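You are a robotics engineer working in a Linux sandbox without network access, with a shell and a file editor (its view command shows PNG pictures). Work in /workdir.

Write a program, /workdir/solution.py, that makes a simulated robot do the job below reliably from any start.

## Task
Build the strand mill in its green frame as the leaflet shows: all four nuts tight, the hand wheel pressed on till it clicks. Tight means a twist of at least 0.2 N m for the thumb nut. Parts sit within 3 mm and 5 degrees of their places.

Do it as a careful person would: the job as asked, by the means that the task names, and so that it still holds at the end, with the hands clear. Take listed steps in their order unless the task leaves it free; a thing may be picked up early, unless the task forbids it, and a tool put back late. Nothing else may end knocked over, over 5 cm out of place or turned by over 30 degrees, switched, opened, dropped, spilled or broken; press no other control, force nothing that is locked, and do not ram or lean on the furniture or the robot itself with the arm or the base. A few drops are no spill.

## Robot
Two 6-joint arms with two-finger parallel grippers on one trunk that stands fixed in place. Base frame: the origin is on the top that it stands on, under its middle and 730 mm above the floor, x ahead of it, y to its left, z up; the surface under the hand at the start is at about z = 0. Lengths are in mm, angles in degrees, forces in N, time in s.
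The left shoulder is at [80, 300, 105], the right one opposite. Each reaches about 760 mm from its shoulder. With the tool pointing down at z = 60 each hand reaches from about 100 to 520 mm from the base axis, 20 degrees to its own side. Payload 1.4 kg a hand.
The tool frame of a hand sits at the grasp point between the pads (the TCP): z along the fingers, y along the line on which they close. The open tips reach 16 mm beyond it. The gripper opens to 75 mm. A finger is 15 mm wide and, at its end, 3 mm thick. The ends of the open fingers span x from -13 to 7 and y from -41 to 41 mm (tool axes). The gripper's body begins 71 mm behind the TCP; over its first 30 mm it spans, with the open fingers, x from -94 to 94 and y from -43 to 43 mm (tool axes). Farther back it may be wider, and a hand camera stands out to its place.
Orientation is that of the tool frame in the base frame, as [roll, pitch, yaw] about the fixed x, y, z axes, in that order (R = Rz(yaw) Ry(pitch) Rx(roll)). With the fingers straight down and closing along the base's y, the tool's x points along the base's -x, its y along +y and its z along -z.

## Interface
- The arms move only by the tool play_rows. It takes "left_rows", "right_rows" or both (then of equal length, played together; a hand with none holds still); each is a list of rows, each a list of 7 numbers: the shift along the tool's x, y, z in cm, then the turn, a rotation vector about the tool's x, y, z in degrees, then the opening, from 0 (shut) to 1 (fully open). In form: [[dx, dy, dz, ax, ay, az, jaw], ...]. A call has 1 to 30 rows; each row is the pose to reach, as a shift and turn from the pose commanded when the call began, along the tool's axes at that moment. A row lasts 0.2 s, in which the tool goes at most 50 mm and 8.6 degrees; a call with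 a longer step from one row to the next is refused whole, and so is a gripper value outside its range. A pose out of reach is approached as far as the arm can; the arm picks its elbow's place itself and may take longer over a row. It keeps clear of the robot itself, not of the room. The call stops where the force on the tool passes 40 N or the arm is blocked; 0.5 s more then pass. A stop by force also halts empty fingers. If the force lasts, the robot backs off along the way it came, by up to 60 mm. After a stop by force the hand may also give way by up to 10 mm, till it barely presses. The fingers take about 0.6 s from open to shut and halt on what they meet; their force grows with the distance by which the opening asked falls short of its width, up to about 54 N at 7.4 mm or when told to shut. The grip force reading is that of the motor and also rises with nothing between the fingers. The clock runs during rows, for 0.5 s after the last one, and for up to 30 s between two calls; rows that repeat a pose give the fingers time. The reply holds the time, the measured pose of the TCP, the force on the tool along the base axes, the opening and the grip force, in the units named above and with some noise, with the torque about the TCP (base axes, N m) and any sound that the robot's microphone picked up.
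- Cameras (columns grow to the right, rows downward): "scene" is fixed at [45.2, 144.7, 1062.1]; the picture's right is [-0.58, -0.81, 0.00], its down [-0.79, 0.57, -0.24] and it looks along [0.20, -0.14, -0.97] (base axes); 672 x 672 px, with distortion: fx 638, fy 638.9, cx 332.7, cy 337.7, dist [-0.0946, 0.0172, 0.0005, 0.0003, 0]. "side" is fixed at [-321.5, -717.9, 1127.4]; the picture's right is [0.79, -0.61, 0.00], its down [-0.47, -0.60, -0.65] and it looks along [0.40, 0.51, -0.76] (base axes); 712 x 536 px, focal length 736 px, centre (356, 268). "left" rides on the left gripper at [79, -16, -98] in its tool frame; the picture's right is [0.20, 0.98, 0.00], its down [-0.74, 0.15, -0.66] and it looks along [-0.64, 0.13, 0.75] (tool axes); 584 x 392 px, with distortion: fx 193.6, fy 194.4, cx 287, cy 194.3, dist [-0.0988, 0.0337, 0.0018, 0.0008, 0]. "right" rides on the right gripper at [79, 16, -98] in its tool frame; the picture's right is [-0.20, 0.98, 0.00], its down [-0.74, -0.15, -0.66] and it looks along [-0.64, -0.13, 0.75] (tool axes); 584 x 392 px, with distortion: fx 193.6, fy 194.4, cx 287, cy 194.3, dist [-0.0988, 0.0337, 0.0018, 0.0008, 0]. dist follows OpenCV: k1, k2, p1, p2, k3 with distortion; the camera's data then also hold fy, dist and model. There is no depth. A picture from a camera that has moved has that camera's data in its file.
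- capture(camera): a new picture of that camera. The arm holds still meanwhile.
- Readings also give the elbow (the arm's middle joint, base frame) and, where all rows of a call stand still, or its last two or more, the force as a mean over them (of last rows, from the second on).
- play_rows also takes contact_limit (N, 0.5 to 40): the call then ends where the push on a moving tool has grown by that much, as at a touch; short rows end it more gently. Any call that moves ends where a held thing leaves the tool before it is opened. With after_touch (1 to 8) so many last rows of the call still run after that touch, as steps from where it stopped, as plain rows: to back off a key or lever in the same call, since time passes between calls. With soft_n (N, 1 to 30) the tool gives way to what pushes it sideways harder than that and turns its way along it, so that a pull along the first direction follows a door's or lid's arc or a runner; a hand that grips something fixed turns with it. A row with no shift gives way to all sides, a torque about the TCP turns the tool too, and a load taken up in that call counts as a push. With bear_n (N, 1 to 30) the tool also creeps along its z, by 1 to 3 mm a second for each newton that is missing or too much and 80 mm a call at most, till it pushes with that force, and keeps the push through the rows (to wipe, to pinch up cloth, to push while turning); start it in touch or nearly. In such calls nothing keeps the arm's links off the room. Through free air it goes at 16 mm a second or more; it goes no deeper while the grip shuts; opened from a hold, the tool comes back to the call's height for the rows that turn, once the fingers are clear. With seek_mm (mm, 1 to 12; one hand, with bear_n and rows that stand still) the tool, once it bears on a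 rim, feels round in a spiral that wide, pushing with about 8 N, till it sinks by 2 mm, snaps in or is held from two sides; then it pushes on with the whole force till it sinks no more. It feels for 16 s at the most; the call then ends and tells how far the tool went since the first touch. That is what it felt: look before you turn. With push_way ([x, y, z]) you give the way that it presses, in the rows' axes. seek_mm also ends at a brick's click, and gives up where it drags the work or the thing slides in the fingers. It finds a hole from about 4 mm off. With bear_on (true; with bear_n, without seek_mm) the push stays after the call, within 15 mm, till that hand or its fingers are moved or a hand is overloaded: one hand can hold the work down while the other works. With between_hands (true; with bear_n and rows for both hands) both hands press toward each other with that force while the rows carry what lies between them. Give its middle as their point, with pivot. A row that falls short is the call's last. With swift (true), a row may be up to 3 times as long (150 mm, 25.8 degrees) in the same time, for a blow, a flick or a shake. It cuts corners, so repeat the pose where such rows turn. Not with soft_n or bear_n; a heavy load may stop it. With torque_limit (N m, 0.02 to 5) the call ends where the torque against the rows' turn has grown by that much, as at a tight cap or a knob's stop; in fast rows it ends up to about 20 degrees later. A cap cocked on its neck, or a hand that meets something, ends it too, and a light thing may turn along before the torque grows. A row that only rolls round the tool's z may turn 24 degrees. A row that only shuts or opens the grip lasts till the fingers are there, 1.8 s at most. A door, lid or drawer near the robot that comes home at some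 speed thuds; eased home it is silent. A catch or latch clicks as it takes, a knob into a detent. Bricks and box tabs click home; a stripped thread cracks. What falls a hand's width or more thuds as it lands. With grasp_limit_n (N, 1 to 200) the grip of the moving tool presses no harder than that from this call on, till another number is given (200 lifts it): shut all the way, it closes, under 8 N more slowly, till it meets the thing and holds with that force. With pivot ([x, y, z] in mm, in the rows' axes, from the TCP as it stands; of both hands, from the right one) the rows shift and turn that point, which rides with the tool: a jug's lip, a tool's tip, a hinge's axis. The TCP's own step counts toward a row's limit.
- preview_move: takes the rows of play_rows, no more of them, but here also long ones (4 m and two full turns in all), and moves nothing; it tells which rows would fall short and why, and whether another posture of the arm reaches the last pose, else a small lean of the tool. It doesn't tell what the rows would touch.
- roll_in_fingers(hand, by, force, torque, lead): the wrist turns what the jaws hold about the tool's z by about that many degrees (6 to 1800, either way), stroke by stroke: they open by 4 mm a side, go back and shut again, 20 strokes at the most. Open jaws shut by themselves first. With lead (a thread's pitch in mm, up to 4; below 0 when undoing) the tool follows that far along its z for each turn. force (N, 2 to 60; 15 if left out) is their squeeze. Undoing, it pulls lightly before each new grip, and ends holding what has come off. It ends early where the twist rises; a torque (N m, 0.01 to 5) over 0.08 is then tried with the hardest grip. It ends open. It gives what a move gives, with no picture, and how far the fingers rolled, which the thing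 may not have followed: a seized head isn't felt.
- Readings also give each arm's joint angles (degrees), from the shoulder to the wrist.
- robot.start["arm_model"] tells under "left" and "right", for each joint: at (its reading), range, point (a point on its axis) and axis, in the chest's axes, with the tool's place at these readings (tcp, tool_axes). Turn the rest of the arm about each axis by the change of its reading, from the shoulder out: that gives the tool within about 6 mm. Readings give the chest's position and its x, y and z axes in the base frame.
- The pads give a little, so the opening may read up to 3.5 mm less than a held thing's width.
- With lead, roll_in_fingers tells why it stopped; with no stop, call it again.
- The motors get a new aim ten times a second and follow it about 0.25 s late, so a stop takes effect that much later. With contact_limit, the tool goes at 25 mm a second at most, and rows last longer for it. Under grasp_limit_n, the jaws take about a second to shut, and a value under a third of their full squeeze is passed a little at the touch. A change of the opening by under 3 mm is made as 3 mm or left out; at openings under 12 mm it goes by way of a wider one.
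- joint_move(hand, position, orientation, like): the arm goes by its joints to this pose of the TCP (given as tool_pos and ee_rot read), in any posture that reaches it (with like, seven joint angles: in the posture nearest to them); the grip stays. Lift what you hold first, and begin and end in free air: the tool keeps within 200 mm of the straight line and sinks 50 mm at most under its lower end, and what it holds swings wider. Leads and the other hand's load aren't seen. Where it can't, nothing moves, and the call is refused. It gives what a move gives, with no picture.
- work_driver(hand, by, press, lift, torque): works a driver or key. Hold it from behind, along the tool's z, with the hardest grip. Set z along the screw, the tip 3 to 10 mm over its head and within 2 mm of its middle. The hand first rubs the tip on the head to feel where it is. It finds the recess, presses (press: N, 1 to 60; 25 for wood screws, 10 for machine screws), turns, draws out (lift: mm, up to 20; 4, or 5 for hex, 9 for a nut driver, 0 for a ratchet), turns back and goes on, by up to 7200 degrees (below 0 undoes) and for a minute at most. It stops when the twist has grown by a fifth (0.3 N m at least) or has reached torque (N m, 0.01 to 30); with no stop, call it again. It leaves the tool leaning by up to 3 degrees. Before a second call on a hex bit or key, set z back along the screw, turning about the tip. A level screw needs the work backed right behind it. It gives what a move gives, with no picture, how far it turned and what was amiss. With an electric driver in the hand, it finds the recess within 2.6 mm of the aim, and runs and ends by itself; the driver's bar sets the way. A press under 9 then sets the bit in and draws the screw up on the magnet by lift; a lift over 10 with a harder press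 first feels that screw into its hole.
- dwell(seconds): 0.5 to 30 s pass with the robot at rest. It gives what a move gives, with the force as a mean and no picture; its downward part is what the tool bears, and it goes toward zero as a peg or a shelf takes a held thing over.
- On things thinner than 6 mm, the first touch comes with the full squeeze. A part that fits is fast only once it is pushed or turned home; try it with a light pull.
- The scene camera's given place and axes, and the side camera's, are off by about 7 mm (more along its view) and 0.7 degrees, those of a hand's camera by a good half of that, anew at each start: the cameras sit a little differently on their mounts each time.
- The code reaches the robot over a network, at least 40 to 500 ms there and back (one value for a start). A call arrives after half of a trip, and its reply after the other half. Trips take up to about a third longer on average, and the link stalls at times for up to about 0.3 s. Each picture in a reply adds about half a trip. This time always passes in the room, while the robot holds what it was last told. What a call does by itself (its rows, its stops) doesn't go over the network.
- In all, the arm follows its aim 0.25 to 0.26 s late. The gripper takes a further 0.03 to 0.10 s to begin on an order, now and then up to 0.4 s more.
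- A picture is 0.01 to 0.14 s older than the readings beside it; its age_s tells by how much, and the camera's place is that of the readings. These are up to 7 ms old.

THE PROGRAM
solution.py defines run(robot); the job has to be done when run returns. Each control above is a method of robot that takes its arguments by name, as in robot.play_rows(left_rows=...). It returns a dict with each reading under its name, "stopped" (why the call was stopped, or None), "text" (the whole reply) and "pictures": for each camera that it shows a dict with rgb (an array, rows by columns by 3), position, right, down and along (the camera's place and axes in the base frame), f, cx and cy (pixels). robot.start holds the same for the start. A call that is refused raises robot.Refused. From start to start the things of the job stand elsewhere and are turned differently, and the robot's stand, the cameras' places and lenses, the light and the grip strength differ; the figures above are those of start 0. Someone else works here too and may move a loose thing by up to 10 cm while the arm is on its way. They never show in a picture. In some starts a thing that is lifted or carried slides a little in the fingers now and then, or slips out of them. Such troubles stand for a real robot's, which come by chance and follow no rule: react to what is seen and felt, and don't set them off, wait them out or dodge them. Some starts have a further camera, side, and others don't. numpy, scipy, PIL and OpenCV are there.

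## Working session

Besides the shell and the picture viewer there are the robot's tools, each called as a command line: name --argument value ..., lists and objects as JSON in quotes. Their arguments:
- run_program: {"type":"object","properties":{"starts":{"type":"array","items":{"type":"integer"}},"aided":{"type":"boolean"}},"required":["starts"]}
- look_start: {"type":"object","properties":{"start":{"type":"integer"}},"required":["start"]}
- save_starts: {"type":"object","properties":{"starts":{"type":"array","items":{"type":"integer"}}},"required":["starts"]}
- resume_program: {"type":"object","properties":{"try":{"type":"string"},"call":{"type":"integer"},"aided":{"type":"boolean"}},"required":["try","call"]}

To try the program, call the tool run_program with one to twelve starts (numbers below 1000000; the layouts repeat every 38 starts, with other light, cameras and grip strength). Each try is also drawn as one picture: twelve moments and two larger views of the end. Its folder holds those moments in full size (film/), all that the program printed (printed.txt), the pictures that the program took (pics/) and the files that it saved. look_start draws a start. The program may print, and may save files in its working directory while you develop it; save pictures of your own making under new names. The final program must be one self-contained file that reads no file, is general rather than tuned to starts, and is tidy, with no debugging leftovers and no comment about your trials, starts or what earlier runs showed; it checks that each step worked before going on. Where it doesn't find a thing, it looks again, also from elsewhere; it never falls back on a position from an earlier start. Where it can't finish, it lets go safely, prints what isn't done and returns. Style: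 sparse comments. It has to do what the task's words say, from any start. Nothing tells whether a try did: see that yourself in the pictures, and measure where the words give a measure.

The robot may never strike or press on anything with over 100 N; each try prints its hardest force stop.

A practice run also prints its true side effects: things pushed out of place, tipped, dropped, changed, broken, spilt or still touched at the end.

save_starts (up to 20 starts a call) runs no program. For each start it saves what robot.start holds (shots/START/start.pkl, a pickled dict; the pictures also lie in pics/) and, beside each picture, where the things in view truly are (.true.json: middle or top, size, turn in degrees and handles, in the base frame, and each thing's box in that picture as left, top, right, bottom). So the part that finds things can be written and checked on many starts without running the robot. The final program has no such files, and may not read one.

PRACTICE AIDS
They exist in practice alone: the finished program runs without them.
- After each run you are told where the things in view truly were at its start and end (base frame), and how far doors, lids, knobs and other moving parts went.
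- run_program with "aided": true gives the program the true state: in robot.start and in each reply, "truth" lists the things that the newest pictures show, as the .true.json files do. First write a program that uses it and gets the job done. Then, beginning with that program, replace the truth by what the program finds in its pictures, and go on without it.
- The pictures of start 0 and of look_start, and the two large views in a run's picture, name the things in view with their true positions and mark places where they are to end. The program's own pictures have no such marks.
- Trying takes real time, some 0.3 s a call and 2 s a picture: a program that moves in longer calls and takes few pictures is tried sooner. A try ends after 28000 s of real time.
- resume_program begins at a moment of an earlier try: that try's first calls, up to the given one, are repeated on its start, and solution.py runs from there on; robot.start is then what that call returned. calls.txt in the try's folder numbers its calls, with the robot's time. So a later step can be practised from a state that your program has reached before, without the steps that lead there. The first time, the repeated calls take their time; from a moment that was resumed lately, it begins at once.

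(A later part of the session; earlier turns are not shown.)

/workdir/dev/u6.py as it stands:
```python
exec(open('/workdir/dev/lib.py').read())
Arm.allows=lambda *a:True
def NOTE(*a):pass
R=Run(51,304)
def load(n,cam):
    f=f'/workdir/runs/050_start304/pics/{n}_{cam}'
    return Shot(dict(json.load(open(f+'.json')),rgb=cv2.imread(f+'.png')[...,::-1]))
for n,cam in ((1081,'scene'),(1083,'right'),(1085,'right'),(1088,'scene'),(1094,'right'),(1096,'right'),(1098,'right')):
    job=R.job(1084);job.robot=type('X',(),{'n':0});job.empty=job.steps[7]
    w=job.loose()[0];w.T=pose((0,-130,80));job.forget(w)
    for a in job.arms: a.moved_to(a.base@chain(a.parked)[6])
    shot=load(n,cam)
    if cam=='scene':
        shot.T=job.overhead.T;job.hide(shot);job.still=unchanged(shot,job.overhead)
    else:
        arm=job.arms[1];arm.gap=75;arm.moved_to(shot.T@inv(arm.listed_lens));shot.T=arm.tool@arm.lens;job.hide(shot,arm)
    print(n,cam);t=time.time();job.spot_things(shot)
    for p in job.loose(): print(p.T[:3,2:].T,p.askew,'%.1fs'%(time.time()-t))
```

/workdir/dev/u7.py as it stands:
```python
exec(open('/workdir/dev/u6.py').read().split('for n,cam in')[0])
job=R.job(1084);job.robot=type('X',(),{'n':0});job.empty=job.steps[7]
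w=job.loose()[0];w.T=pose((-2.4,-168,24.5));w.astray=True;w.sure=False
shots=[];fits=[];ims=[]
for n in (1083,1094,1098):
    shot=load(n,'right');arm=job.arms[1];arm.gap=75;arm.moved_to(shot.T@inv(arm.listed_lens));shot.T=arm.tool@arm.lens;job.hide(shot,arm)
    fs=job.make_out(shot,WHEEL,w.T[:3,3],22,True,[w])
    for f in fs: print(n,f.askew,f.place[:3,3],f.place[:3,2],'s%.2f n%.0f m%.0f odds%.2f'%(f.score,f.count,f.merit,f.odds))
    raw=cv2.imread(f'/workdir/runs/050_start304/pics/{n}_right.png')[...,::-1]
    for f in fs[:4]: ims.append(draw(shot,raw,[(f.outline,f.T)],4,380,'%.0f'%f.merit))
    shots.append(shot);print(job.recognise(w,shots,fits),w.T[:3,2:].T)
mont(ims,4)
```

```bash
cd /workdir/dev; cat bench.py
```

```text
# ---------------------------------------------------------------- what is where

KIT = {BRASS: 4, SPACER: 2, NUT: 4, WHEEL: 1, STEEL: 1, RED: 1, BAR: 2, GUIDE: 1}


class Part:
    """A part is astray while it may lie in any way, and askew while it lies on something other than the table."""

    def __init__(self, kind, T, holder=None, astray=False, askew=False):
        self.kind, self.T, self.holder, self.astray, self.askew = kind, T, holder, astray, askew
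        self.state, self.sure, self.shifts = "loose", False, 0
        self.seen_by, self.ribs = set(), 0.0


def lean(heading_, forward):
    return rot(EZ * heading_) @ rot(-EY * forward) @ DOWN


def posture_cost(q):
    room = leeway(q)
    return np.where(room > 3.5, (np.maximum(14 - room, 0) / 4) ** 2, np.inf)


class Bench:
    """The arms, what stands on the table, and ways round it."""

    def __init__(self, robot):
        self.robot = robot
        self.arms = [Arm(robot, name) for name in ("left", "right")]
        self.parts, self.holders, self.shots, self.fallen, self.mirages = [], {}, [], set(), []
        self.leaflet = self.overhead = self.lost_at = self.still = None
        self.empty = []
        self.margin, self.squeeze = 25.0, 0.0
        self.random = np.random.default_rng(0)

    def robot_items(self, but=None, parked=False):
        centre = np.mean([arm.foot @ inv(arm.base) for arm in self.arms], 0)
        items = [(MAST, flat(*centre[:2, 3], 0, heading(centre)))]
        items += [(FOOT, flat(*arm.foot[:2, 3], 0, heading(arm.foot))) for arm in self.arms]
        return items + [item for arm in self.arms if arm is not but for item in arm.body(parked)]

    def things(self, but=()):
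        items = [(holder.solids, T) for holder, T in self.holders.items()]
        return items + [(p.kind.solids, p.T) for p in self.parts if p.state != "held" and p not in but]

    def room(self, arm, but=(), now=False):
        """What an arm has to keep clear of: now, or with the other arm parked."""
        items = [(FRAME, np.eye(4), self.margin)] + [(solids, np.eye(4), self.margin) for solids in BEYOND]
        loose = [p for p in self.parts if p.state == "loose" and not p.holder and p not in but]
        items += [(solids, T, self.margin) for solids, T in self.things([*but, *loose])]
        items += [(p.kind.solids, p.T, self.margin - self.squeeze) for p in loose]
        for solids, T in self.robot_items(arm, parked=not now):
            pad = 3 - 1.5 * self.squeeze if solids is FOOT else 8.0 if solids is MAST else 45.0
            items.append((solids, T, self.margin + pad))
        unseen = ([box((90, 300), pm(330), (0, 270))], np.eye(4), 0.0)
        items.append(unseen if self.leaflet is None else (LEAFLET, self.leaflet, 8.0 + self.margin - 2 * self.squeeze))
        return Room(items, 2.5 * self.margin, 1 - self.squeeze / 9)

    def around(self, shot, but=(), frame=True):
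        """The things that may hide others in a shot."""
        view = inv(shot.T)
        return [(solids, view @ T) for solids, T in [(FRAME, np.eye(4))] * frame + self.things(but)]

    def hide(self, shot, arm=None):
        view = inv(shot.T)
        shot.hidden |= silhouette(shot, [(solids, view @ T) for solids, T in self.robot_items(arm)], 3)
        if arm:
            body = [box((-94, 8), pm(75), (-130, -55), "finger")]
            shot.hidden |= silhouette(shot, arm.in_view() + [(body, inv(arm.lens))], 2)
        return shot

    def in_reach(self, p):
        near = min(norm(p[:2] - arm.foot[:2, 3]) for arm in self.arms)
        return near < 680 and norm(p[:2]) < 640 and -410 < p[0] < 330 and abs(p[1]) < 610

    # ------------------------------------------------------------ getting about

    def travel(self, arm, goal, jaw=None, way=-EZ):
        """Takes the hand round everything to a pose, from which it will go in along a way; a load is carried low."""
        if arm.adrift or not arm.part and np.abs(arm.aimed - arm.q).max() > 2.5:
            arm.aim_here()
        jaw = arm.jaw if jaw is None else jaw
        if jaw < arm.jaw and arm.own_room(arm.solve(goal), arm.gap)[0] < 25:
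            arm.set_jaw(jaw, 3)
        gap, held = max(arm.gap, jaw), arm.part and (arm.part.kind.solids, arm.grip)
        if not arm.allows(goal[None], gap):
            raise Barred(f"the {arm.name} arm may not go there")
        room, foot = self.room(arm, now=True), arm.foot
        ends = np.array([arm.tool, goal])
        slack = room.clearance(arm, ends, gap, held, fine=False)
        nodes = list(joints(inv(foot) @ ends))
        for T, q in zip(ends, nodes[:2]):
            nodes += [joints(inv(foot) @ shifted(T, EZ * dz)) for dz in (20, 45, 80, 125, 175)]
            nodes += [joints(inv(foot) @ T @ pose(-EZ * dz)) for dz in (30, 70)]
            nodes += [q - (0, back, 0, 0, 0, 0) for back in (10, 20, 35)]
            nodes += [(q[0], -25, 0, -15, 0, roll) for roll in (0, q[5])]

        def line(a, b):
            return np.linspace(a, b, int(np.abs((b - a) * (2, 2, 1.5, 1, 1, 0.6)).max() / 3.5) + 2)

        def free(a, b, wide):
            tools = foot @ chain(line(a, b))[:, 6]
            away = np.array([norm(untwist(inv(T) @ tools), axis=1) for T in ends])
            need = np.minimum(wide, (slack[:, None] - 1.5 + 0.14 * away).min(0))
            return (room.clearance(arm, tools, gap, held, False, need) >= need).all() and arm.allows(tools[1:], gap)

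        for wide in (16, 16, 10, 6):
            nodes = nodes[:2] + [np.array(q, float) for q in nodes[2:] if leeway(np.array(q)) > 6]
            high = np.maximum(chain(np.array(nodes))[:, 6, 2, 3] - 220, 0) * (0.4 if held else 0)
            cost = norm((np.array(nodes)[:, None] - np.array(nodes)) * (1.5, 1.5, 1.2, 0.8, 0.8, 0.6), axis=2)
            cost += 4 + high + high[:, None]
            known = set()
            while True:
                before = dijkstra(cost, indices=1, return_predecessors=True)[1]
                if before[0] < 0:
                    break
                path = [0]
                while path[-1] != 1:
                    path.append(before[path[-1]])
                for a, b in zip(path, path[1:]):
                    if (a, b) not in known and not free(nodes[a], nodes[b], wide):
                        cost[a, b] = cost[b, a] = 0
                        break
                    known.add((a, b))
                else:
                    qs = np.vstack([line(nodes[a], nodes[b])[1:] for a, b in zip(path, path[1:])])
                    arm.jaw, arm.refuge = jaw, None
                    arm.trim *= bool(arm.part)
                    arm.follow(arm.solve(foot @ chain(qs)[:, 6]) + arm.trim)
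                    arm.refuge = goal[:3, 3], way
                    return
            nodes += list(np.array(nodes)[self.random.integers(2, size=24)]
                          + self.random.normal((0, -15, 0, 0, 0, 0), (12, 15, 15, 15, 15, 25), (24, 6)))
        raise Trouble(f"no free way for the {arm.name} arm")

    def folded(self, arm, swings):
        """A folded posture, swung outward by one of these angles and drawn back till it has room."""
        room = self.room(arm)
        for back, swing in itertools.product(range(0, 31, 10), swings):
            q = np.array([swing * arm.side, -5 - back, -25 + back / 2, -19, 0, 0])
            if room.clearance(arm, arm.foot @ chain(q)[6], 75, None, False)[0] > 16:
                return q
        return arm.parked

    def park(self, arm):
        if not arm.is_parked():
            self.travel(arm, arm.foot @ chain(arm.parked)[6])

    def use(self, arm):
        for other in self.arms:
            if other is not arm:
                self.park(other)

    def viewpoints(self, arm, point, distance, screens):
        """Poses, best first, from which the hand's camera sees a point well."""
        ray = unit(np.array([-0.36, 0.1 * arm.side, 1]))
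        tools, costs, shares = [], [], (0.85, 1, 1.25, 1.6, 2.1)
        for swing, forward, share in itertools.product(range(-100, 101, 20), range(-10, 51, 10), shares):
            R = lean(arm.bearing(point) + swing, forward)
            tools.append(pose(point - R @ (arm.lens[:3, 3] + ray * distance * share), R))
            costs.append((swing / 50) ** 2 + ((forward - 10) / 16) ** 2 + (np.log(share) / 0.2) ** 2)
        tools = np.array(tools)
        qs = arm.solve(tools, rough=True)
        costs = np.array(costs) + posture_cost(qs)
        ways = unit(carry(tools, arm.lens[:3, 3][None])[:, 0] - point)
        for solids, T in screens:
            lines = carry(inv(T), point + ways[:, None] * np.arange(25, 200, 4)[:, None])
            costs += 12 * ramp(hull(solids).distance(lines, 12), 12, 0)
        room = self.room(arm)
        safe = arm.own_room(qs, 75)[0]
        costs += np.where(safe > 14, 10 * ramp(safe, 35, 15), np.inf) + arm.qualms(tools)
        while np.isfinite(costs).any():
            k = costs.argmin()
            costs[k] = np.inf
            if room.clearance(arm, tools[k], 75, None, False, 14)[0] >= 14:
                costs += 30 * ramp(ways @ ways[k], 0.85, 0.95)
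                yield tools[k]

    def views(self, arm, point, distance, count=1, screened=True):
        """Pictures of a point from so many different sides."""
        screens = [(FRAME, np.eye(4))] + [(p.kind.solids, p.T) for p in self.parts if p.state == "placed"]
        for T in itertools.islice(self.viewpoints(arm, point, distance, screens if screened else ()), count):
            self.use(arm)
            try:
                self.travel(arm, T, 75)
            except Trouble:
                say('no view', traceback.format_exc()[-90:], self.robot.n)  #D
                arm.snags.append(T)
                continue
            yield self.hide(arm.look(), arm)

    def nearest_arm(self, point):
        return min(self.arms, key=lambda arm: abs(norm(point[:2] - arm.foot[:2, 3]) - 230))

    # ------------------------------------------------------------ looking round

    def sight_frame(self, arm, shot):
        """Sets the arm's calibration by the frame, if a shot shows enough of it."""
        def searches():
            if self.margin < 10:
                yield None, (5, 3, 2, 2)
                yield None, (14, 9, 6, 4, 3, 2, 2)
            yield cover(shot, FRAME, inv(shot.T), 45 if self.margin > 10 else 15)[2], (20, 14, 9, 6, 4, 3, 2, 2)

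        before = arm.tool  #D
        fit = arm.sight(shot, FRAME, np.eye(4), arm.in_view() + self.around(shot, frame=False), searches(), least=0.4)
        print('  frame %s %.2f n%.0f s%.1f' % (arm.name, fit.score, fit.count, fit.surprise), fit.good, self.robot.n, untwist(inv(before) @ arm.tool))  #D
        NOTE('frame', shot, fit)  #D
        return fit.good

    def from_above(self, swing=None):
        """A picture of the scene camera, with the arms parked, or folded at another swing."""
        for arm in self.arms:
            q = arm.parked if swing is None else self.folded(arm, [swing])
            if np.abs(arm.q - q).max() > 10:
                self.travel(arm, arm.foot @ chain(q)[6])
        shot = Shot(self.robot.capture(camera="scene")["pictures"]["scene"])
        shot.T = self.overhead.T
        return self.hide(shot)

    def find_mill(self, reply):
        """Takes the mill's axes from the frame, if the scene camera shows it."""
        shot, base = Shot(reply["pictures"]["scene"]), self.arms[0].origin @ inv(self.arms[0].base)
        shot.T = base @ shot.T
        points = blobs(self.hide(shot), "green", 30, 12, 90, lambda p: norm((p - carry(base, EX * 325))[:2]) < 450)
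        fit = best_fit(shot, FRAME, np.eye(4), points[:6], range(-90, 91, 10), 50, loose=3)
        if fit and fit.score > 0.35:
            for arm in self.arms:
                arm.origin = inv(fit.place) @ arm.origin
            shot.T, self.overhead = inv(fit.T), shot

    def clear_view(self):
        """Finds the mill, and parks the arms where they have room and hide little."""
        self.find_mill(self.robot.start)
        for arm in self.arms:
            back = min(range(0, 60, 5), key=lambda d: abs(chain(arm.q - (0, d, 0, 0, 0, 0))[6, 2, 3] - 340))
            arm.follow([arm.q - (0, back, 0, 0, 0, 0)])
        for swing in (0, 20, -20):
            if self.overhead is None:
                for arm in self.arms:
                    arm.follow([(swing * arm.side, *arm.q[1:])])
                self.find_mill(self.robot.capture(camera="scene"))
        if self.overhead is None:
            raise Trouble("the green frame is not to be seen")
        for arm in self.arms:
            arm.parked = self.folded(arm, (62, 80, 100))
        self.use(None)
        self.find_mill(self.robot.capture(camera="scene"))

    def spot_leaflet(self):
        T, merit = find_leaflet(self.shots)
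        print('leaflet', T[:2, 3], heading(T), merit)  #D
        if merit > 0.55:
            self.leaflet = T

    def hunches(self):
        """Where a part that has dropped may have come to sit."""
        homes = [(kind, T @ home) for holder, T in self.holders.items() for kind, home in holder.parts]
        homes += [(seat.kind, seat.out(seat.T, seat.stop)) for seat in self.empty]
        taken = [p.T[:3, 3] for p in self.parts if p.state != "held" and not p.astray]
        return [(kind, T) for kind, T in homes if all(norm(at - T[:3, 3]) > 9 for at in taken)]

    def make_out(self, shot, kind, point, reach, astray, but=()):
        kinds = [other for other in KIT if other.paint == kind.paint != "steel" or other is kind]
        things = [(FRAME, np.eye(4))] + self.things(but)
        return identify(shot, kinds, point, reach, things, astray, self.hunches() if astray else [])

    def odds_at(self, point):
        return 1.0 if self.lost_at is None else 1 / (1 + (norm(point - self.lost_at) / 250) ** 2)

    def shows_well(self, shot, p):
        far = norm(shot.T[:3, 3] - p)
        return self.in_reach(p) and shot.T[2, 3] - p[2] > 0.42 * far and far < 2.4 * shot.focal[0]

    def vacant(self, p):
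        """Whether no known part lies at a place, and none has been looked for there in vain."""
        taken = [q.T[:3, 3] for q in self.parts if q.state == "loose" and not q.holder]
        return all(norm((p - q)[:2]) > 24 for q in taken) and all(norm((p - q)[:2]) > 15 for q in self.mirages)

    def as_before(self, p):
        """Whether the scene camera has seen no change at a place since a part was lost."""
        uv = self.overhead.project(p)
        if self.lost_at is None or self.still is None or not self.overhead.shows(uv):
            return False
        return self.still[int(uv[1]), int(uv[0])]

    @contextlib.contextmanager
    def covered(self, shot, paints):
        """Hides, for a while, the leaflet and the known things of these paints."""
        scene = [([s for s in solids if s.paint in paints], T) for solids, T in self.around(shot)]
        scene += [] if self.leaflet is None else [(LEAFLET, inv(shot.T) @ self.leaflet)]
        hidden = shot.hidden
        shot.hidden = hidden | silhouette(shot, scene, 2)
        try:
            yield
        finally:
            shot.hidden = hidden

    def spot_holder(self, shot, holder):
        with self.covered(shot, PAINTS):
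            fit = find_holder(shot, holder, lambda p: self.shows_well(shot, p))
        if fit and fit.score > 0.3 and fit.share > 0.3:
            self.holders[holder] = fit.place
            self.parts += [Part(kind, fit.place @ T, holder) for kind, T in holder.parts]
            print('holder', holder.paint, fit.place[:2, 3], heading(fit.place), '%.2f %.2f' % (fit.score, fit.share))  #D

    def spot_parts(self, shot, kind, astray):
        homes = [T[:3, 3] for other, T in self.hunches() if astray and other is kind]
        homes = [home for home in homes if shot.shows(shot.project(home), 15)]

        def allowed(p, homes=()):
            likely = not astray or not self.as_before(p) or any(norm(p - home) < 10 for home in homes)
            return likely and self.shows_well(shot, p) and self.vacant(p)

        z, least, most, alike = PATCHES[kind.paint]
        steel = kind.paint == "steel"
        with self.covered(shot, (kind.paint, *alike) if astray else PAINTS):
            points = busy_spots(shot, z, allowed) if steel else blobs(shot, kind.paint, z, least, most, allowed)
        if astray and not steel:
            with self.covered(shot, (kind.paint,)):
                more = blobs(shot, kind.paint, z, least, most, allowed)
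            points += [p for p in more if all(norm(p - q) > 14 for q in points)][:3]
        with contextlib.nullcontext() if astray else self.covered(shot, PAINTS):
            fits = [fit for p in points + homes for fit in self.make_out(shot, kind, p, 25, astray)[:1]]
        for fit in sorted(fits, key=lambda f: -f.merit * self.odds_at(f.place[:3, 3])):
            print('  spot', fit.kind.name, fit.place[:3, 3], 'm%.0f s%.2f h%.2f' % (fit.merit, fit.score, fit.share), self.robot.n)  #D
            wanted = not steel or fit.kind in self.missing()
            if wanted and allowed(fit.place[:3, 3], homes) and plausible(fit, astray):
                self.parts.append(Part(fit.kind, fit.place, None, astray, fit.askew))
                (say if astray else print)('part', fit.kind.name, fit.place[:3, 3], round(heading(fit.place)), '%.1f %.2f %.2f' % (fit.place[2, 2], fit.score, fit.share), self.robot.n)  #D

    def spot_things(self, shot):
        """Adds the holders and loose parts in a shot that are not known yet."""
        for holder in HOLDERS:
            if holder not in self.holders:
                self.spot_holder(shot, holder)
        for kind in KIT:
            astray = kind in self.fallen and kind in self.missing()
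            if astray or kind is BRASS or kind in self.missing() and kind in (SPACER, NUT, WHEEL):
                self.spot_parts(shot, kind, astray)

    def in_plain_view(self, shot, part):
        points = carry(inv(shot.T) @ part.T, part.kind.corners[::max(1, len(part.kind.corners) // 12)] * 0.8)
        uv = shot.pixels(points)
        if points[:, 2].min() < 30 or norm(points[0]) > 2 * shot.focal[0] or not shot.shows(uv, 10).all():
            return False
        screens = self.around(shot, [part]) + [(LEAFLET, inv(shot.T) @ self.leaflet)] * (self.leaflet is not None)
        column, row = uv.astype(int).T
        return ((cast(screens, unit(points))[0] > norm(points, axis=1)) & ~shot.hidden[row, column]).mean() > 0.85

    def forget(self, part):
        self.parts.remove(part)
        if part.sure or part.holder:
            self.fallen.add(part.kind)
            self.lost_at, self.still = part.T[:3, 3] * (1, 1, 0) + EZ * 15, None
        (say if part.sure else print)('forget', part.kind.name, part.T[:3, 3], self.robot.n)  #D

    def review(self, shot):
        """Brings the loose parts that a shot shows up to date; one is gone where the table or other paint shows."""
        for part in list(self.parts):
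            if part.state == "loose" and not part.holder and self.in_plain_view(shot, part):
                patch = silhouette(shot, [(part.kind.solids, inv(shot.T) @ part.T)], 2) & ~shot.hidden
                low, high = np.percentile(shot.rgb[patch], (10, 90), axis=0)
                painted = (shot.masks[part.kind.paint][patch] > 0.4).mean()
                print('  review', part.kind.name, part.T[:3, 3], '%.2f p%.2f' % ((low / high).min(), painted))  #D
                if (low / high).min() > 0.75 and low.min() > 0.5 or painted < 0.12:
                    self.forget(part)
                elif not (part.astray or part.askew or part.seen_by) and part.kind.paint != "steel":
                    rest = pose(EZ * part.T[2, 3], part.T[:3, :3])
                    _, share, T = next(guesses(shot, part.kind.solids, rest, part.T[:3, 3], [0], 14))
                    part.T = T if share > 0.2 else part.T
        self.spot_things(shot)

    def missing(self):
        return [h for h in HOLDERS if h not in self.holders] + [
            kind for kind, count in KIT.items() if sum(p.kind is kind for p in self.parts) < count]

    def glances(self):
        """Pictures from above, and of where a part was lost."""
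        shot = self.from_above()
        self.still = unchanged(shot, self.overhead)
        yield shot
        if self.lost_at is not None:
            yield from self.views(self.nearest_arm(self.lost_at), self.lost_at, 200, 2)
        yield from map(self.from_above, (100, 20))

    def search(self, kind):
        """Glances round for all that is missing, then combs the table while a holder or one of this kind is."""
        for shot in self.glances():
            self.review(shot)
            if not self.missing():
                return
        spots = [np.array([x, y, 15.0]) for y in range(-480, 481, 160) for x in (-300, -110, 80)]
        for spot in sorted(filter(self.in_reach, spots), key=lambda p: -self.odds_at(p)):
            if not {kind, *HOLDERS} & {*self.missing()}:
                return
            for shot in self.views(self.nearest_arm(spot), spot, 260):
                self.review(shot)

    def survey(self):
        self.clear_view()
        self.shots = [self.overhead]
        self.spot_leaflet()
        self.spot_things(self.overhead)
        for margin, distance, count in ((25.0, 300, 1), (6.0, 250, 3)):
            self.margin = margin
            for arm in self.arms:
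                for shot in self.views(arm, EZ * 60, distance, count, screened=False):
                    if self.sight_frame(arm, shot) and count > 1:
                        self.shots.append(shot)
        self.margin = 0.0
        self.spot_leaflet()
        for shot in self.shots:
            if self.missing():
                self.spot_things(shot)
```

```bash
cd /workdir/dev; time python3 u7.py
```

```text
1083 False [  -2.42 -171.01   24.5 ] [0. 0. 1.] s0.33 n59 m38 odds1.00
1083 False [  -4.86 -171.75   24.93] [-0.72 -0.03  0.69] s0.39 n73 m18 odds0.36
1083 True [  -1.36 -169.9    21.52] [ 0.12 -0.07 -0.99] s0.30 n58 m18 odds0.52
1083 True [  -1.52 -169.75   21.5 ] [-0.13  0.08  0.99] s0.33 n58 m13 odds0.34
1083 True [  -1.64 -170.77   19.4 ] [-0.69 -0.53  0.5 ] s0.40 n67 m10 odds0.21
1083 True [  -0.54 -170.37   18.49] [-0.23 -0.54  0.81] s0.41 n65 m10 odds0.21
1083 False [  -5.74 -173.34   27.  ] [0.3  0.95 0.  ] s0.21 n45 m9 odds0.45
1083 False [   3.93 -166.11    7.5 ] [ 0.  0. -1.] s0.19 n27 m9 odds0.85
  recognise 0 [('hand ', '0.33/38', '1.0'), ('hand ', '0.33/22', '1.0'), ('hand ', '0.39/18', '0.7')]
False [[   0.     0.     1. ]
 [  -2.4 -168.    24.5]]
1094 False [  -1.95 -168.92   24.5 ] [0. 0. 1.] s0.38 n51 m35 odds1.00
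1094 True [  -0.62 -169.23   18.04] [ 0.05  0.08 -1.  ] s0.43 n60 m20 odds0.47
1094 False [   1.01 -170.71    7.5 ] [ 0. -0. -1.] s0.31 n43 m16 odds0.61
1094 False [  -2.15 -168.31   24.93] [-0.43  0.58  0.69] s0.28 n40 m13 odds0.58
1094 True [  -0.55 -169.26   17.99] [-0.04 -0.08  1.  ] s0.39 n49 m11 odds0.34
1094 True [  -0.74 -168.85   19.46] [-0.21  0.5   0.84] s0.38 n53 m8 odds0.21
1094 True [  -2.41 -169.06   23.12] [ 0.97  0.11 -0.22] s0.19 n29 m2 odds0.21
1094 False [  -2.24 -167.69   27.  ] [ 0.77 -0.64  0.  ] s0.13 n22 m2 odds0.80
  recognise 0 [('hand ', '0.38/35 0.33/38', '1.0'), ('hand ', '0.33/38 0.36/27', '1.0'), ('hand ', '0.38/22 0.33/23', '1.0')]
True [[   0.      0.      1.  ]
 [  -1.95 -168.92   24.5 ]]
1098 True [  -0.55 -170.97   19.62] [ 0.06 -0.07 -1.  ] s0.28 n45 m13 odds0.52
1098 False [  -2.65 -178.03   27.  ] [-0.08 -1.    0.  ] s0.23 n33 m12 odds0.80
1098 False [  -2.23 -173.73   24.5 ] [0. 0. 1.] s0.20 n30 m12 odds1.00
1098 False [  -2.89 -179.58   24.93] [ 0.21 -0.69  0.69] s0.23 n35 m10 odds0.59
1098 True [   0.44 -169.88   16.91] [-0.46 -0.    0.89] s0.37 n54 m8 odds0.21
1098 True [  -0.74 -171.41   21.2 ] [-0.11  0.01  0.99] s0.25 n36 m6 odds0.34
1098 True [  -0.89 -173.17   21.44] [-0.02  0.99 -0.14] s0.25 n46 m5 odds0.21
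1098 False [   2.8  -163.63    7.5 ] [ 0.  0. -1.] s0.15 n20 m2 odds0.37
  recognise 0 [('hand ', '0.20/12 0.33/38 0.39/37', '1.0'), ('hand ', '0.38/35 0.33/38 0.21/12', '1.0'), ('hand ', '0.33/38 0.36/27 0.20/12', '1.0')]
True [[   0.      0.      1.  ]
 [  -2.23 -173.73   24.5 ]]
real	0m13.283s
user	0m8.217s
sys	0m0.130s
```

View /workdir/m1.png

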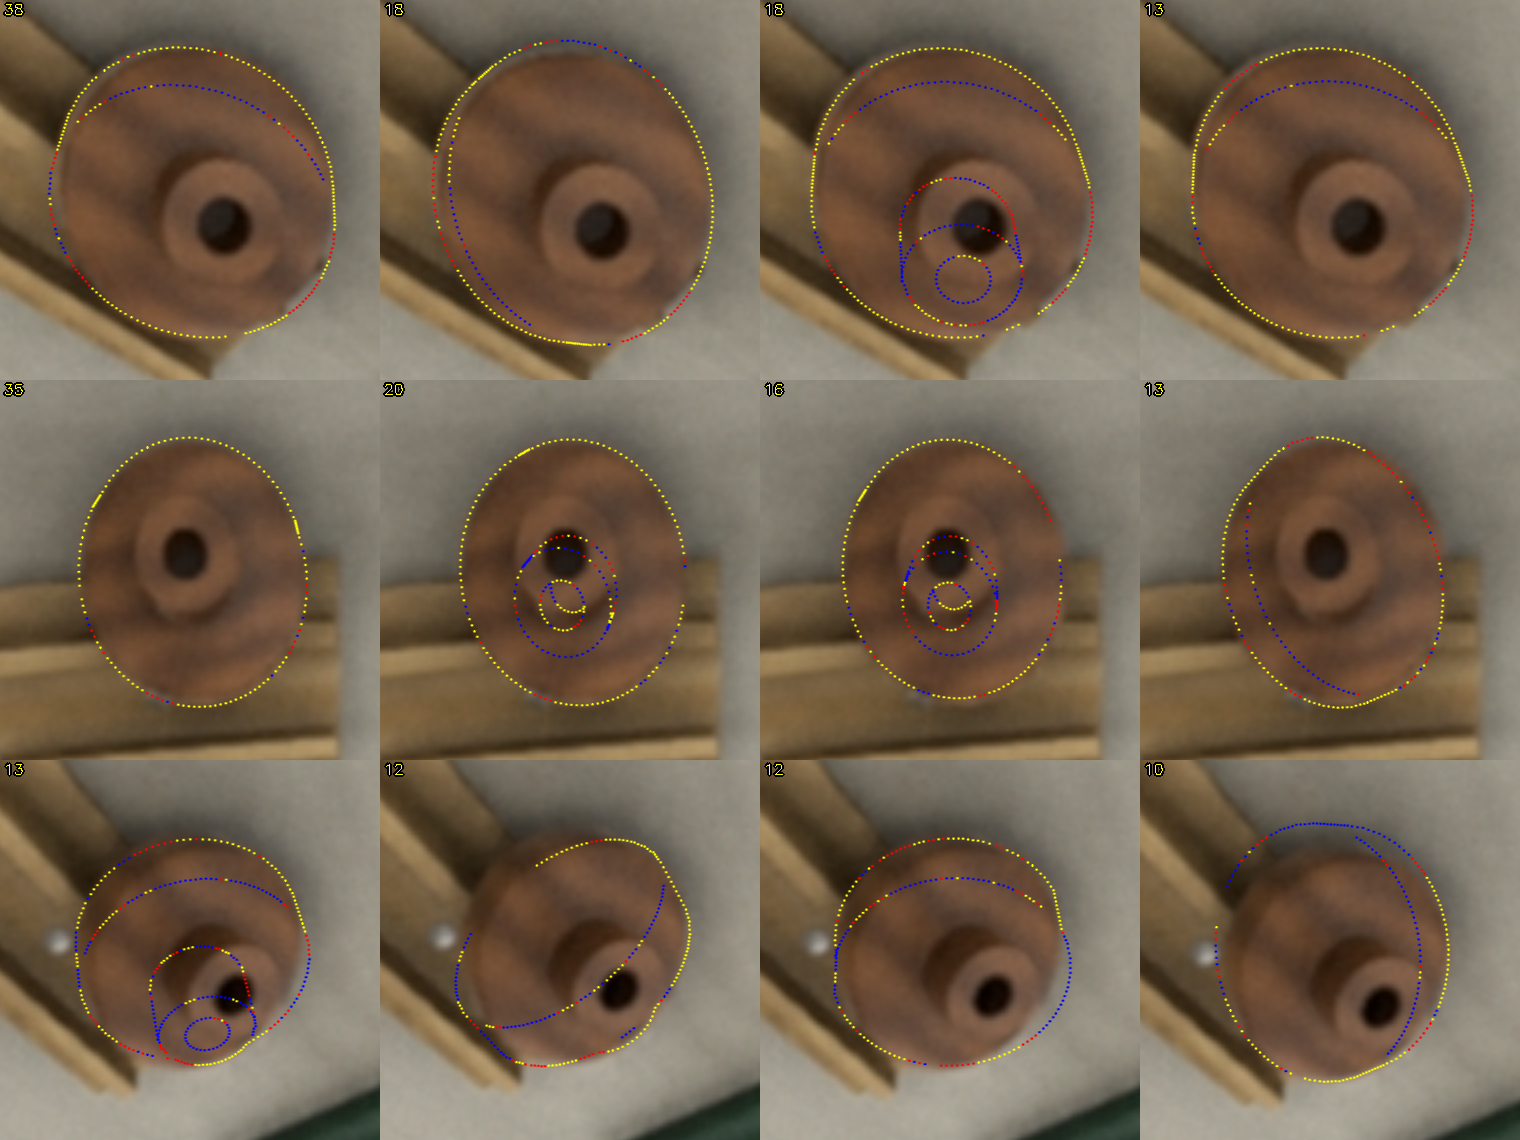

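```bash
cd /workdir/dev; cat see.py
```

```text
# ---------------------------------------------------------------- pictures

PAINTS = ("green", "brass", "black", "steel", "red", "blue", "brown", "wood", "finger")


def likeness(rgb):
    """How much each colour (scaled so that the table is 1) looks like each paint."""
    logs = np.log(rgb + 0.04)
    u, v = logs[..., 0] - logs[..., 1], logs[..., 2] - logs[..., 1]
    light, strength, hue = rgb.mean(-1), np.hypot(u, v), np.degrees(np.arctan2(-v, u))

    def tint(middle, width, faint, full):
        return ramp(strength, faint, full) * ramp(np.abs((hue - middle + 180) % 360 - 180), width + 5, width - 5)

    grey = ramp(np.hypot(u, v - 0.03), 0.3, 0.15)
    dark = grey * ramp(light, 0.62, 0.42)
    brass = np.maximum(tint(80, 20, 0.25, 0.5), tint(90, 16, 0.13, 0.2) * ramp(light, 1.02, 1.12))
    return np.stack([tint(160, 38, 0.11, 0.22), brass, dark, grey * ramp(light, 0.15, 0.3),
                     tint(8, 18, 0.3, 0.55), tint(-120, 28, 0.18, 0.35), tint(40, 14, 0.15, 0.28),
                     tint(59, 16, 0.13, 0.24), dark], -1)


def edge_field(image):
    """The direction of the edge at each pixel as a doubled angle, with a strength of up to 1."""
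    down, across = np.gradient(np.log(cv2.GaussianBlur(image, (0, 0), 0.9) + 0.1), axis=(0, 1))
    field = (across + 1j * down) ** 2
    field /= np.abs(field) + 0.02 ** 2
    return np.dstack([field.real, field.imag]).astype(np.float32)


class Shot:
    """A picture with its lens; self.T is the camera's pose as far as it is known."""

    def __init__(self, picture):
        axes = np.column_stack([picture[k] for k in ("right", "down", "along")])
        u, _, vt = np.linalg.svd(axes)
        self.T = pose(picture["position"], u @ vt)
        self.focal = np.array([picture["f"], picture.get("fy", picture["f"])])
        self.centre = np.array([picture["cx"], picture["cy"]]) - 0.5
        self.dist = np.array(picture.get("dist", np.zeros(5)), float)
        rgb = np.asarray(picture["rgb"], np.float32)
        self.size = np.array(rgb.shape[1::-1])
        some = rgb[::4, ::4].reshape(-1, 3) + 1
        pale = some[some.min(1) > 0.7 * some.max(1)]
        pale = pale[pale[:, 1] >= 0.55 * np.percentile(pale[:, 1], 90)]
        self.rgb = rgb / np.median(pale, axis=0)
        self.hidden = np.zeros(rgb.shape[:2], bool)

    @cached_property
    def masks(self):
        like = likeness(cv2.GaussianBlur(self.rgb, (0, 0), 0.6))
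        return dict(zip(PAINTS, like.astype(np.float32).transpose(2, 0, 1)))

    @cached_property
    def edges(self):
        return edge_field(self.rgb.mean(2))

    def pixels(self, p):
        """Pixels of points given in the camera's axes."""
        xy = p[..., :2] / np.maximum(p[..., 2:], 1e-3)
        xy = xy * np.minimum(1, 2.2 / np.maximum(norm(xy, axis=-1, keepdims=True), 1e-9))
        x, y = xy[..., 0], xy[..., 1]
        k1, k2, p1, p2, k3 = self.dist
        r = x * x + y * y
        bent = np.stack([x * k + 2 * p1 * x * y + p2 * (r + 2 * x * x),
                         y * k + p1 * (r + 2 * y * y) + 2 * p2 * x * y], -1)
        return bent * self.focal + self.centre

    def project(self, p):
        return self.pixels(carry(inv(self.T), p))

    def rays(self, uv):
        """Unit rays, in the camera's axes, through pixels."""
        uv = np.asarray(uv, float)
        ray = np.concatenate([(uv - self.centre) / self.focal, np.ones_like(uv[..., :1])], -1)
        for _ in range(12):
            ray[..., :2] += 0.8 * (uv - self.pixels(ray)) / self.focal
        return unit(ray)

    def on_plane(self, uv, z):
        ray = self.rays(uv) @ self.T[:3, :3].T
        return self.T[:3, 3] + ray * (z - self.T[2, 3]) / np.minimum(ray[..., 2:], -1e-3)

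    def shows(self, uv, margin=3):
        return ((uv >= margin) & (uv <= self.size - 1 - margin)).all(-1)

    def colours(self, uv, image=None):
        uv = np.asarray(uv, np.float32)
        image = self.rgb if image is None else image
        if not uv.size:
            return np.zeros(uv.shape[:-1] + image.shape[2:])
        grid = uv.reshape(len(uv), -1, 2)
        out = cv2.remap(image, grid[..., 0], grid[..., 1], cv2.INTER_CUBIC, borderMode=cv2.BORDER_REPLICATE)
        return np.maximum(out, 0).reshape(uv.shape[:-1] + image.shape[2:])


def cast(scene, rays):
    """Depth, normal and paint that unit rays meet in a scene of (solids, pose in the camera)."""
    depth, normal, paint = np.full(len(rays), np.inf), np.zeros((len(rays), 3)), np.full(len(rays), -1)
    for solids, T in scene:
        eye, local = inv(T)[:3, 3], rays @ T[:3, :3]
        for solid in solids:
            to = solid.middle - eye
            near = np.flatnonzero(to @ to - (local @ to) ** 2 < solid.radius ** 2)
            if len(near):
                t, n = solid.hit(eye, local[near])
                closer = t < depth[near]
                k = near[closer]
                depth[k], normal[k], paint[k] = t[closer], n[closer] @ T[:3, :3].T, PAINTS.index(solid.paint)
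    return depth, normal, paint


class Outline:
    """Points along the edges of one item of a scene that a shot should show."""

    def __init__(self, shot, scene, index, spacing=2.5):
        solids, T = scene[index]
        eye = inv(T)[:3, 3]
        parts = [(s, s.bevel, 1) for s in solids] + [(c, 0.0, -1) for s in solids for c in s.cuts]
        a, b, n, m = np.concatenate([s.edges for s, _, _ in parts]).transpose(1, 0, 2)
        bevel, sign = np.concatenate([[(r, g)] * len(s.edges) for s, r, g in parts]).T
        facing_n, facing_m = ((eye - a) * n).sum(1) > 0, ((eye - a) * m).sum(1) > 0
        rim, sharp = facing_n != facing_m, (n * m).sum(1) < 0.8
        wanted = np.where(sign > 0, rim | sharp & facing_n, sharp)
        length = norm(b - a, axis=1) * shot.focal[0] / np.maximum(norm((a + b) / 2 - eye, axis=1), 30)
        count = np.ceil(length / spacing).astype(int) * wanted
        e = np.repeat(np.arange(len(a)), count)
        share = (np.arange(len(e)) - (np.cumsum(count) - count)[e] + 0.5) / count[e]
        p, along = a[e] + (b - a)[e] * share[:, None], unit(b - a)[e]
        seen = shot.shows(shot.pixels(carry(T, p))) & (carry(T, p)[:, 2] > 12)
        e, p, along = e[seen], p[seen], along[seen]
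        across = unit(np.cross(along, p - eye))
        across *= np.where((across * (n + m)[e]).sum(1) < 0, -1, 1)[:, None]
        far = norm(p - eye, axis=1)
        pixel = (far / shot.focal[0])[:, None]
        rays = np.concatenate([unit(carry(T, p + across * d)) for d in (-0.003, 0.003, -2 * pixel, 2 * pixel)])
        depth, normal, paint = (x.reshape(4, len(p), *x.shape[1:]) for x in cast(scene, rays))
        depth = np.minimum(depth, 1e4)
        real = (np.abs(depth[:2].min(0) - far) < 0.5) & (
            (np.abs(depth[0] - depth[1]) > 1) | ((normal[0] * normal[1]).sum(1) < 0.8) | (paint[0] != paint[1]))
        real &= (paint[0] == paint[2]) & (paint[1] == paint[3])
        inset = bevel[e] * rim[e] * sharp[e] * (np.abs((across * n[e]).sum(1)) + np.abs((across * m[e]).sum(1)) - 1)
        self.points = (p - across * np.maximum(inset, 0)[:, None])[real]
        self.along, self.across, self.paints = along[real], across[real], paint[:2, real].T
        self.weight = np.minimum(1, length[e] / count[e] / spacing * 1.3)[real]

    def match(self, shot, T, reach):
        """Looks across each point, so many pixels either way, for the edge in the picture."""
        uv = shot.pixels(carry(T, self.points))
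        tangent = unit(shot.pixels(carry(T, self.points + 0.05 * self.along)) - uv)
        normal = tangent[:, ::-1] * (1, -1)
        normal *= np.sign(((shot.pixels(carry(T, self.points + 0.05 * self.across)) - uv) * normal).sum(1))[:, None]
        steps = np.arange(-2 * reach - 4, 2 * reach + 5) / 2
        line = uv[:, None] + steps[:, None] * normal[:, None]
        strip = sum(shot.colours(line + k * tangent[:, None]) for k in (-0.8, 0, 0.8)) / 3
        light = strip ** 2.2
        slope = norm(light[:, 4:-2] - light[:, 2:-4], axis=2)
        like = likeness(strip)
        rows = np.arange(len(uv))
        sides = []
        for side, part in enumerate((np.s_[:-8], np.s_[8:])):
            own, other = self.paints[:, side], self.paints[:, 1 - side]
            sides.append(np.where((own >= 0)[:, None], like[rows, part, own], 1 - 0.7 * like[rows, part, other]))
        left, mid, right = slope[:, :-2], slope[:, 1:-1], slope[:, 2:]
        contrast = norm(strip[:, 5:-3] - strip[:, 3:-5], axis=2) / (0.25 + strip[:, 4:-4].mean(2))
        score = ((mid >= left) & (mid > right)) * np.sqrt(contrast) * sides[0] * sides[1]
        score *= np.exp(-(steps[4:-4] / reach) ** 2) * shot.shows(line[:, 4:-4])
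        k = score.argmax(1)
        left, mid, right = left[rows, k], mid[rows, k], right[rows, k]
        curve = np.minimum(left - 2 * mid + right, -1e-6)
        offset = steps[4:-4][k] + np.clip(0.25 * (left - right) / curve, -0.25, 0.25)
        self.found, self.normal = uv + offset[:, None] * normal, normal
        fitting = (sides[0] * sides[1])[rows, k]
        bare = (self.paints.min(1) < 0) & (self.paints.max(1) == PAINTS.index("steel"))
        fitting = np.where(bare, np.minimum(1, 2.5 * fitting), fitting)
        self.trust = ramp(contrast[rows, k], 0.04, np.where(bare, 0.17, 0.25)) * fitting * (score[rows, k] > 0)
        self.trust *= self.weight * np.where(self.paints[:, 0] == self.paints[:, 1], 0.3, 1)

    def miss(self, shot, T):
        return ((shot.pixels(carry(T, self.points)) - self.found) * self.normal).sum(1)

    def slopes(self, shot, T):
        """How the misses change with a twist of the item."""
        p = carry(T, self.points)
        uv = shot.pixels(p)
        grad = np.stack([((shot.pixels(p + 0.01 * d) - uv) * self.normal).sum(1) / 0.01 for d in T[:3, :3].T], 1)
        return np.c_[grad, np.radians(np.cross(self.points, grad))]


def adjoint(T):
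    """Maps a twist in T's axes to the axes that T is given in."""
    R = T[:3, :3]
    return np.block([[R, np.radians(np.cross(T[:3, 3], R.T).T)], [np.zeros((3, 3)), R]])


def spread(mm, degrees):
    return np.diag(np.r_[np.ones(3) * mm, np.ones(3) * degrees])


class Fit:
    """Lays one item of a scene onto the edges of a shot; doubt's columns are the twists that it may take."""

    def __init__(self, shot, scene, index, doubt, reaches=(4, 2, 2), mean=None):
        scene = list(scene)
        solids, T = scene[index]
        mean = T if mean is None else mean
        z = np.linalg.lstsq(doubt, untwist(inv(mean) @ T), rcond=None)[0]
        self.info, self.score, self.count, self.agree = np.zeros((6, 6)), 0.0, 0.0, 0.0
        for reach in reaches:
            scene[index] = solids, T
            edge = Outline(shot, scene, index, max(2.5, reach / 2) if len(solids) > 8 else 1.5)
            self.outline = edge  #D
            if len(edge.points) < 8:
                break
            edge.match(shot, T, reach)
            for scale in np.array([1, 0.6, 0.35, 0.25]) * reach:
                miss, J = edge.miss(shot, T), edge.slopes(shot, T)
                weight = edge.trust / (1 + (miss / scale) ** 2) ** 2 / (0.3 * reach) ** 2
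                self.info = J.T @ (J * weight[:, None])
                z -= np.linalg.solve(doubt.T @ self.info @ doubt + np.eye(len(z)), doubt.T @ J.T @ (weight * miss) + z)
                T = mean @ twist(doubt @ z)
            self.count = (edge.trust * np.exp(-(edge.miss(shot, T) / 0.7) ** 2)).sum()
            self.agree = self.count / (edge.trust.sum() + 3)
            self.score = self.count / (edge.weight * np.where(edge.paints[:, 0] == edge.paints[:, 1], 0.1, 1)).sum()
        self.T, self.surprise = T, norm(z)


def outline_of(shot, solid, T):
    """A solid's silhouette as a polygon in eighths of a pixel."""
    p = carry(T, solid.points)
    if p[:, 2].max() < 10:
        return None
    if solid.radius > 0.12 * p[:, 2].min():
        p = carry(T, np.linspace(solid.edges[:, 0], solid.edges[:, 1], 5).reshape(-1, 3))
    return cv2.convexHull((shot.pixels(p[p[:, 2] > 5]) * 8).astype(np.int32))


def silhouette(shot, scene, grow=0):
    mask = np.zeros(shot.hidden.shape, np.uint8)
    for solids, T in scene:
        for polygon in (outline_of(shot, solid, T) for solid in solids):
            if polygon is not None:
                cv2.fillConvexPoly(mask, polygon, 1, shift=3)
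    return cv2.dilate(mask, np.ones((2 * grow + 1,) * 2, np.uint8)) > 0


def cover(shot, solids, T, reach):
    """Turns a pose about the lens till the solids cover their paints (bare steel: their edges) best.
    Gives the gain, the share met and the pose."""
    back_first = sorted(solids, key=lambda s: carry(T, s.middle)[2] - s.middle[2], reverse=True)
    drawn = [(s, outline_of(shot, s, T)) for s in back_first]
    if T[2, 3] < 25 or any(polygon is None for _, polygon in drawn):
        return 0.0, 0.0, T
    corners = np.vstack([polygon for _, polygon in drawn])[:, 0] // 8
    lo, hi = np.maximum(corners.min(0) - 5, 0), np.minimum(corners.max(0) + 6, shot.size)
    if (hi - lo).min() < 8:
        return 0.0, 0.0, T
    labels = np.zeros((hi - lo)[::-1], np.uint8)
    for solid, polygon in drawn:
        cv2.fillConvexPoly(labels, (polygon - lo * 8).astype(np.int32), PAINTS.index(solid.paint) + 1, shift=3)
    around = cv2.dilate(labels, np.ones((9, 9), np.uint8)) > cv2.dilate(labels, np.ones((3, 3), np.uint8)) * 16
    start, stop = np.maximum(lo - reach, 0), np.minimum(hi + reach, shot.size)
    window = np.s_[start[1]:stop[1], start[0]:stop[0]]
    gain, area, seen = 0.0, 1, ~shot.hidden[window]
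    paints = {s.paint for s in solids} - {"steel"}
    for paint in paints:
        inside = labels == PAINTS.index(paint) + 1
        mask = shot.masks[paint][window]
        gain += cv2.matchTemplate((2 * mask - 1) * seen, inside.astype(np.float32), cv2.TM_CCORR)
        gain -= cv2.matchTemplate(mask * seen, around.astype(np.float32), cv2.TM_CCORR) / 2
        area += inside.sum()
    if not paints:
        for cut in solids[0].cuts:
            cv2.fillConvexPoly(labels, (outline_of(shot, cut, T) - lo * 8).astype(np.int32), 0, shift=3)
        inside = labels > 0
        edges = edge_field(1 + 0.2 * inside)
        grey = cv2.matchTemplate(shot.masks["steel"][window], np.float32(inside), cv2.TM_CCORR) / (inside.sum() + 1)
        gain = cv2.matchTemplate(shot.edges[window] * seen[..., None], edges, cv2.TM_CCORR) * ramp(grey, 0.2, 0.7)
        area += (edges ** 2).sum()
    _, best, _, at = cv2.minMaxLoc(gain)
    old, new = shot.rays([(lo + hi) / 2, (lo + hi) / 2 + start + at - lo])
    return best, best / area, pose(R=rot(np.degrees(np.cross(old, new)))) @ T
```

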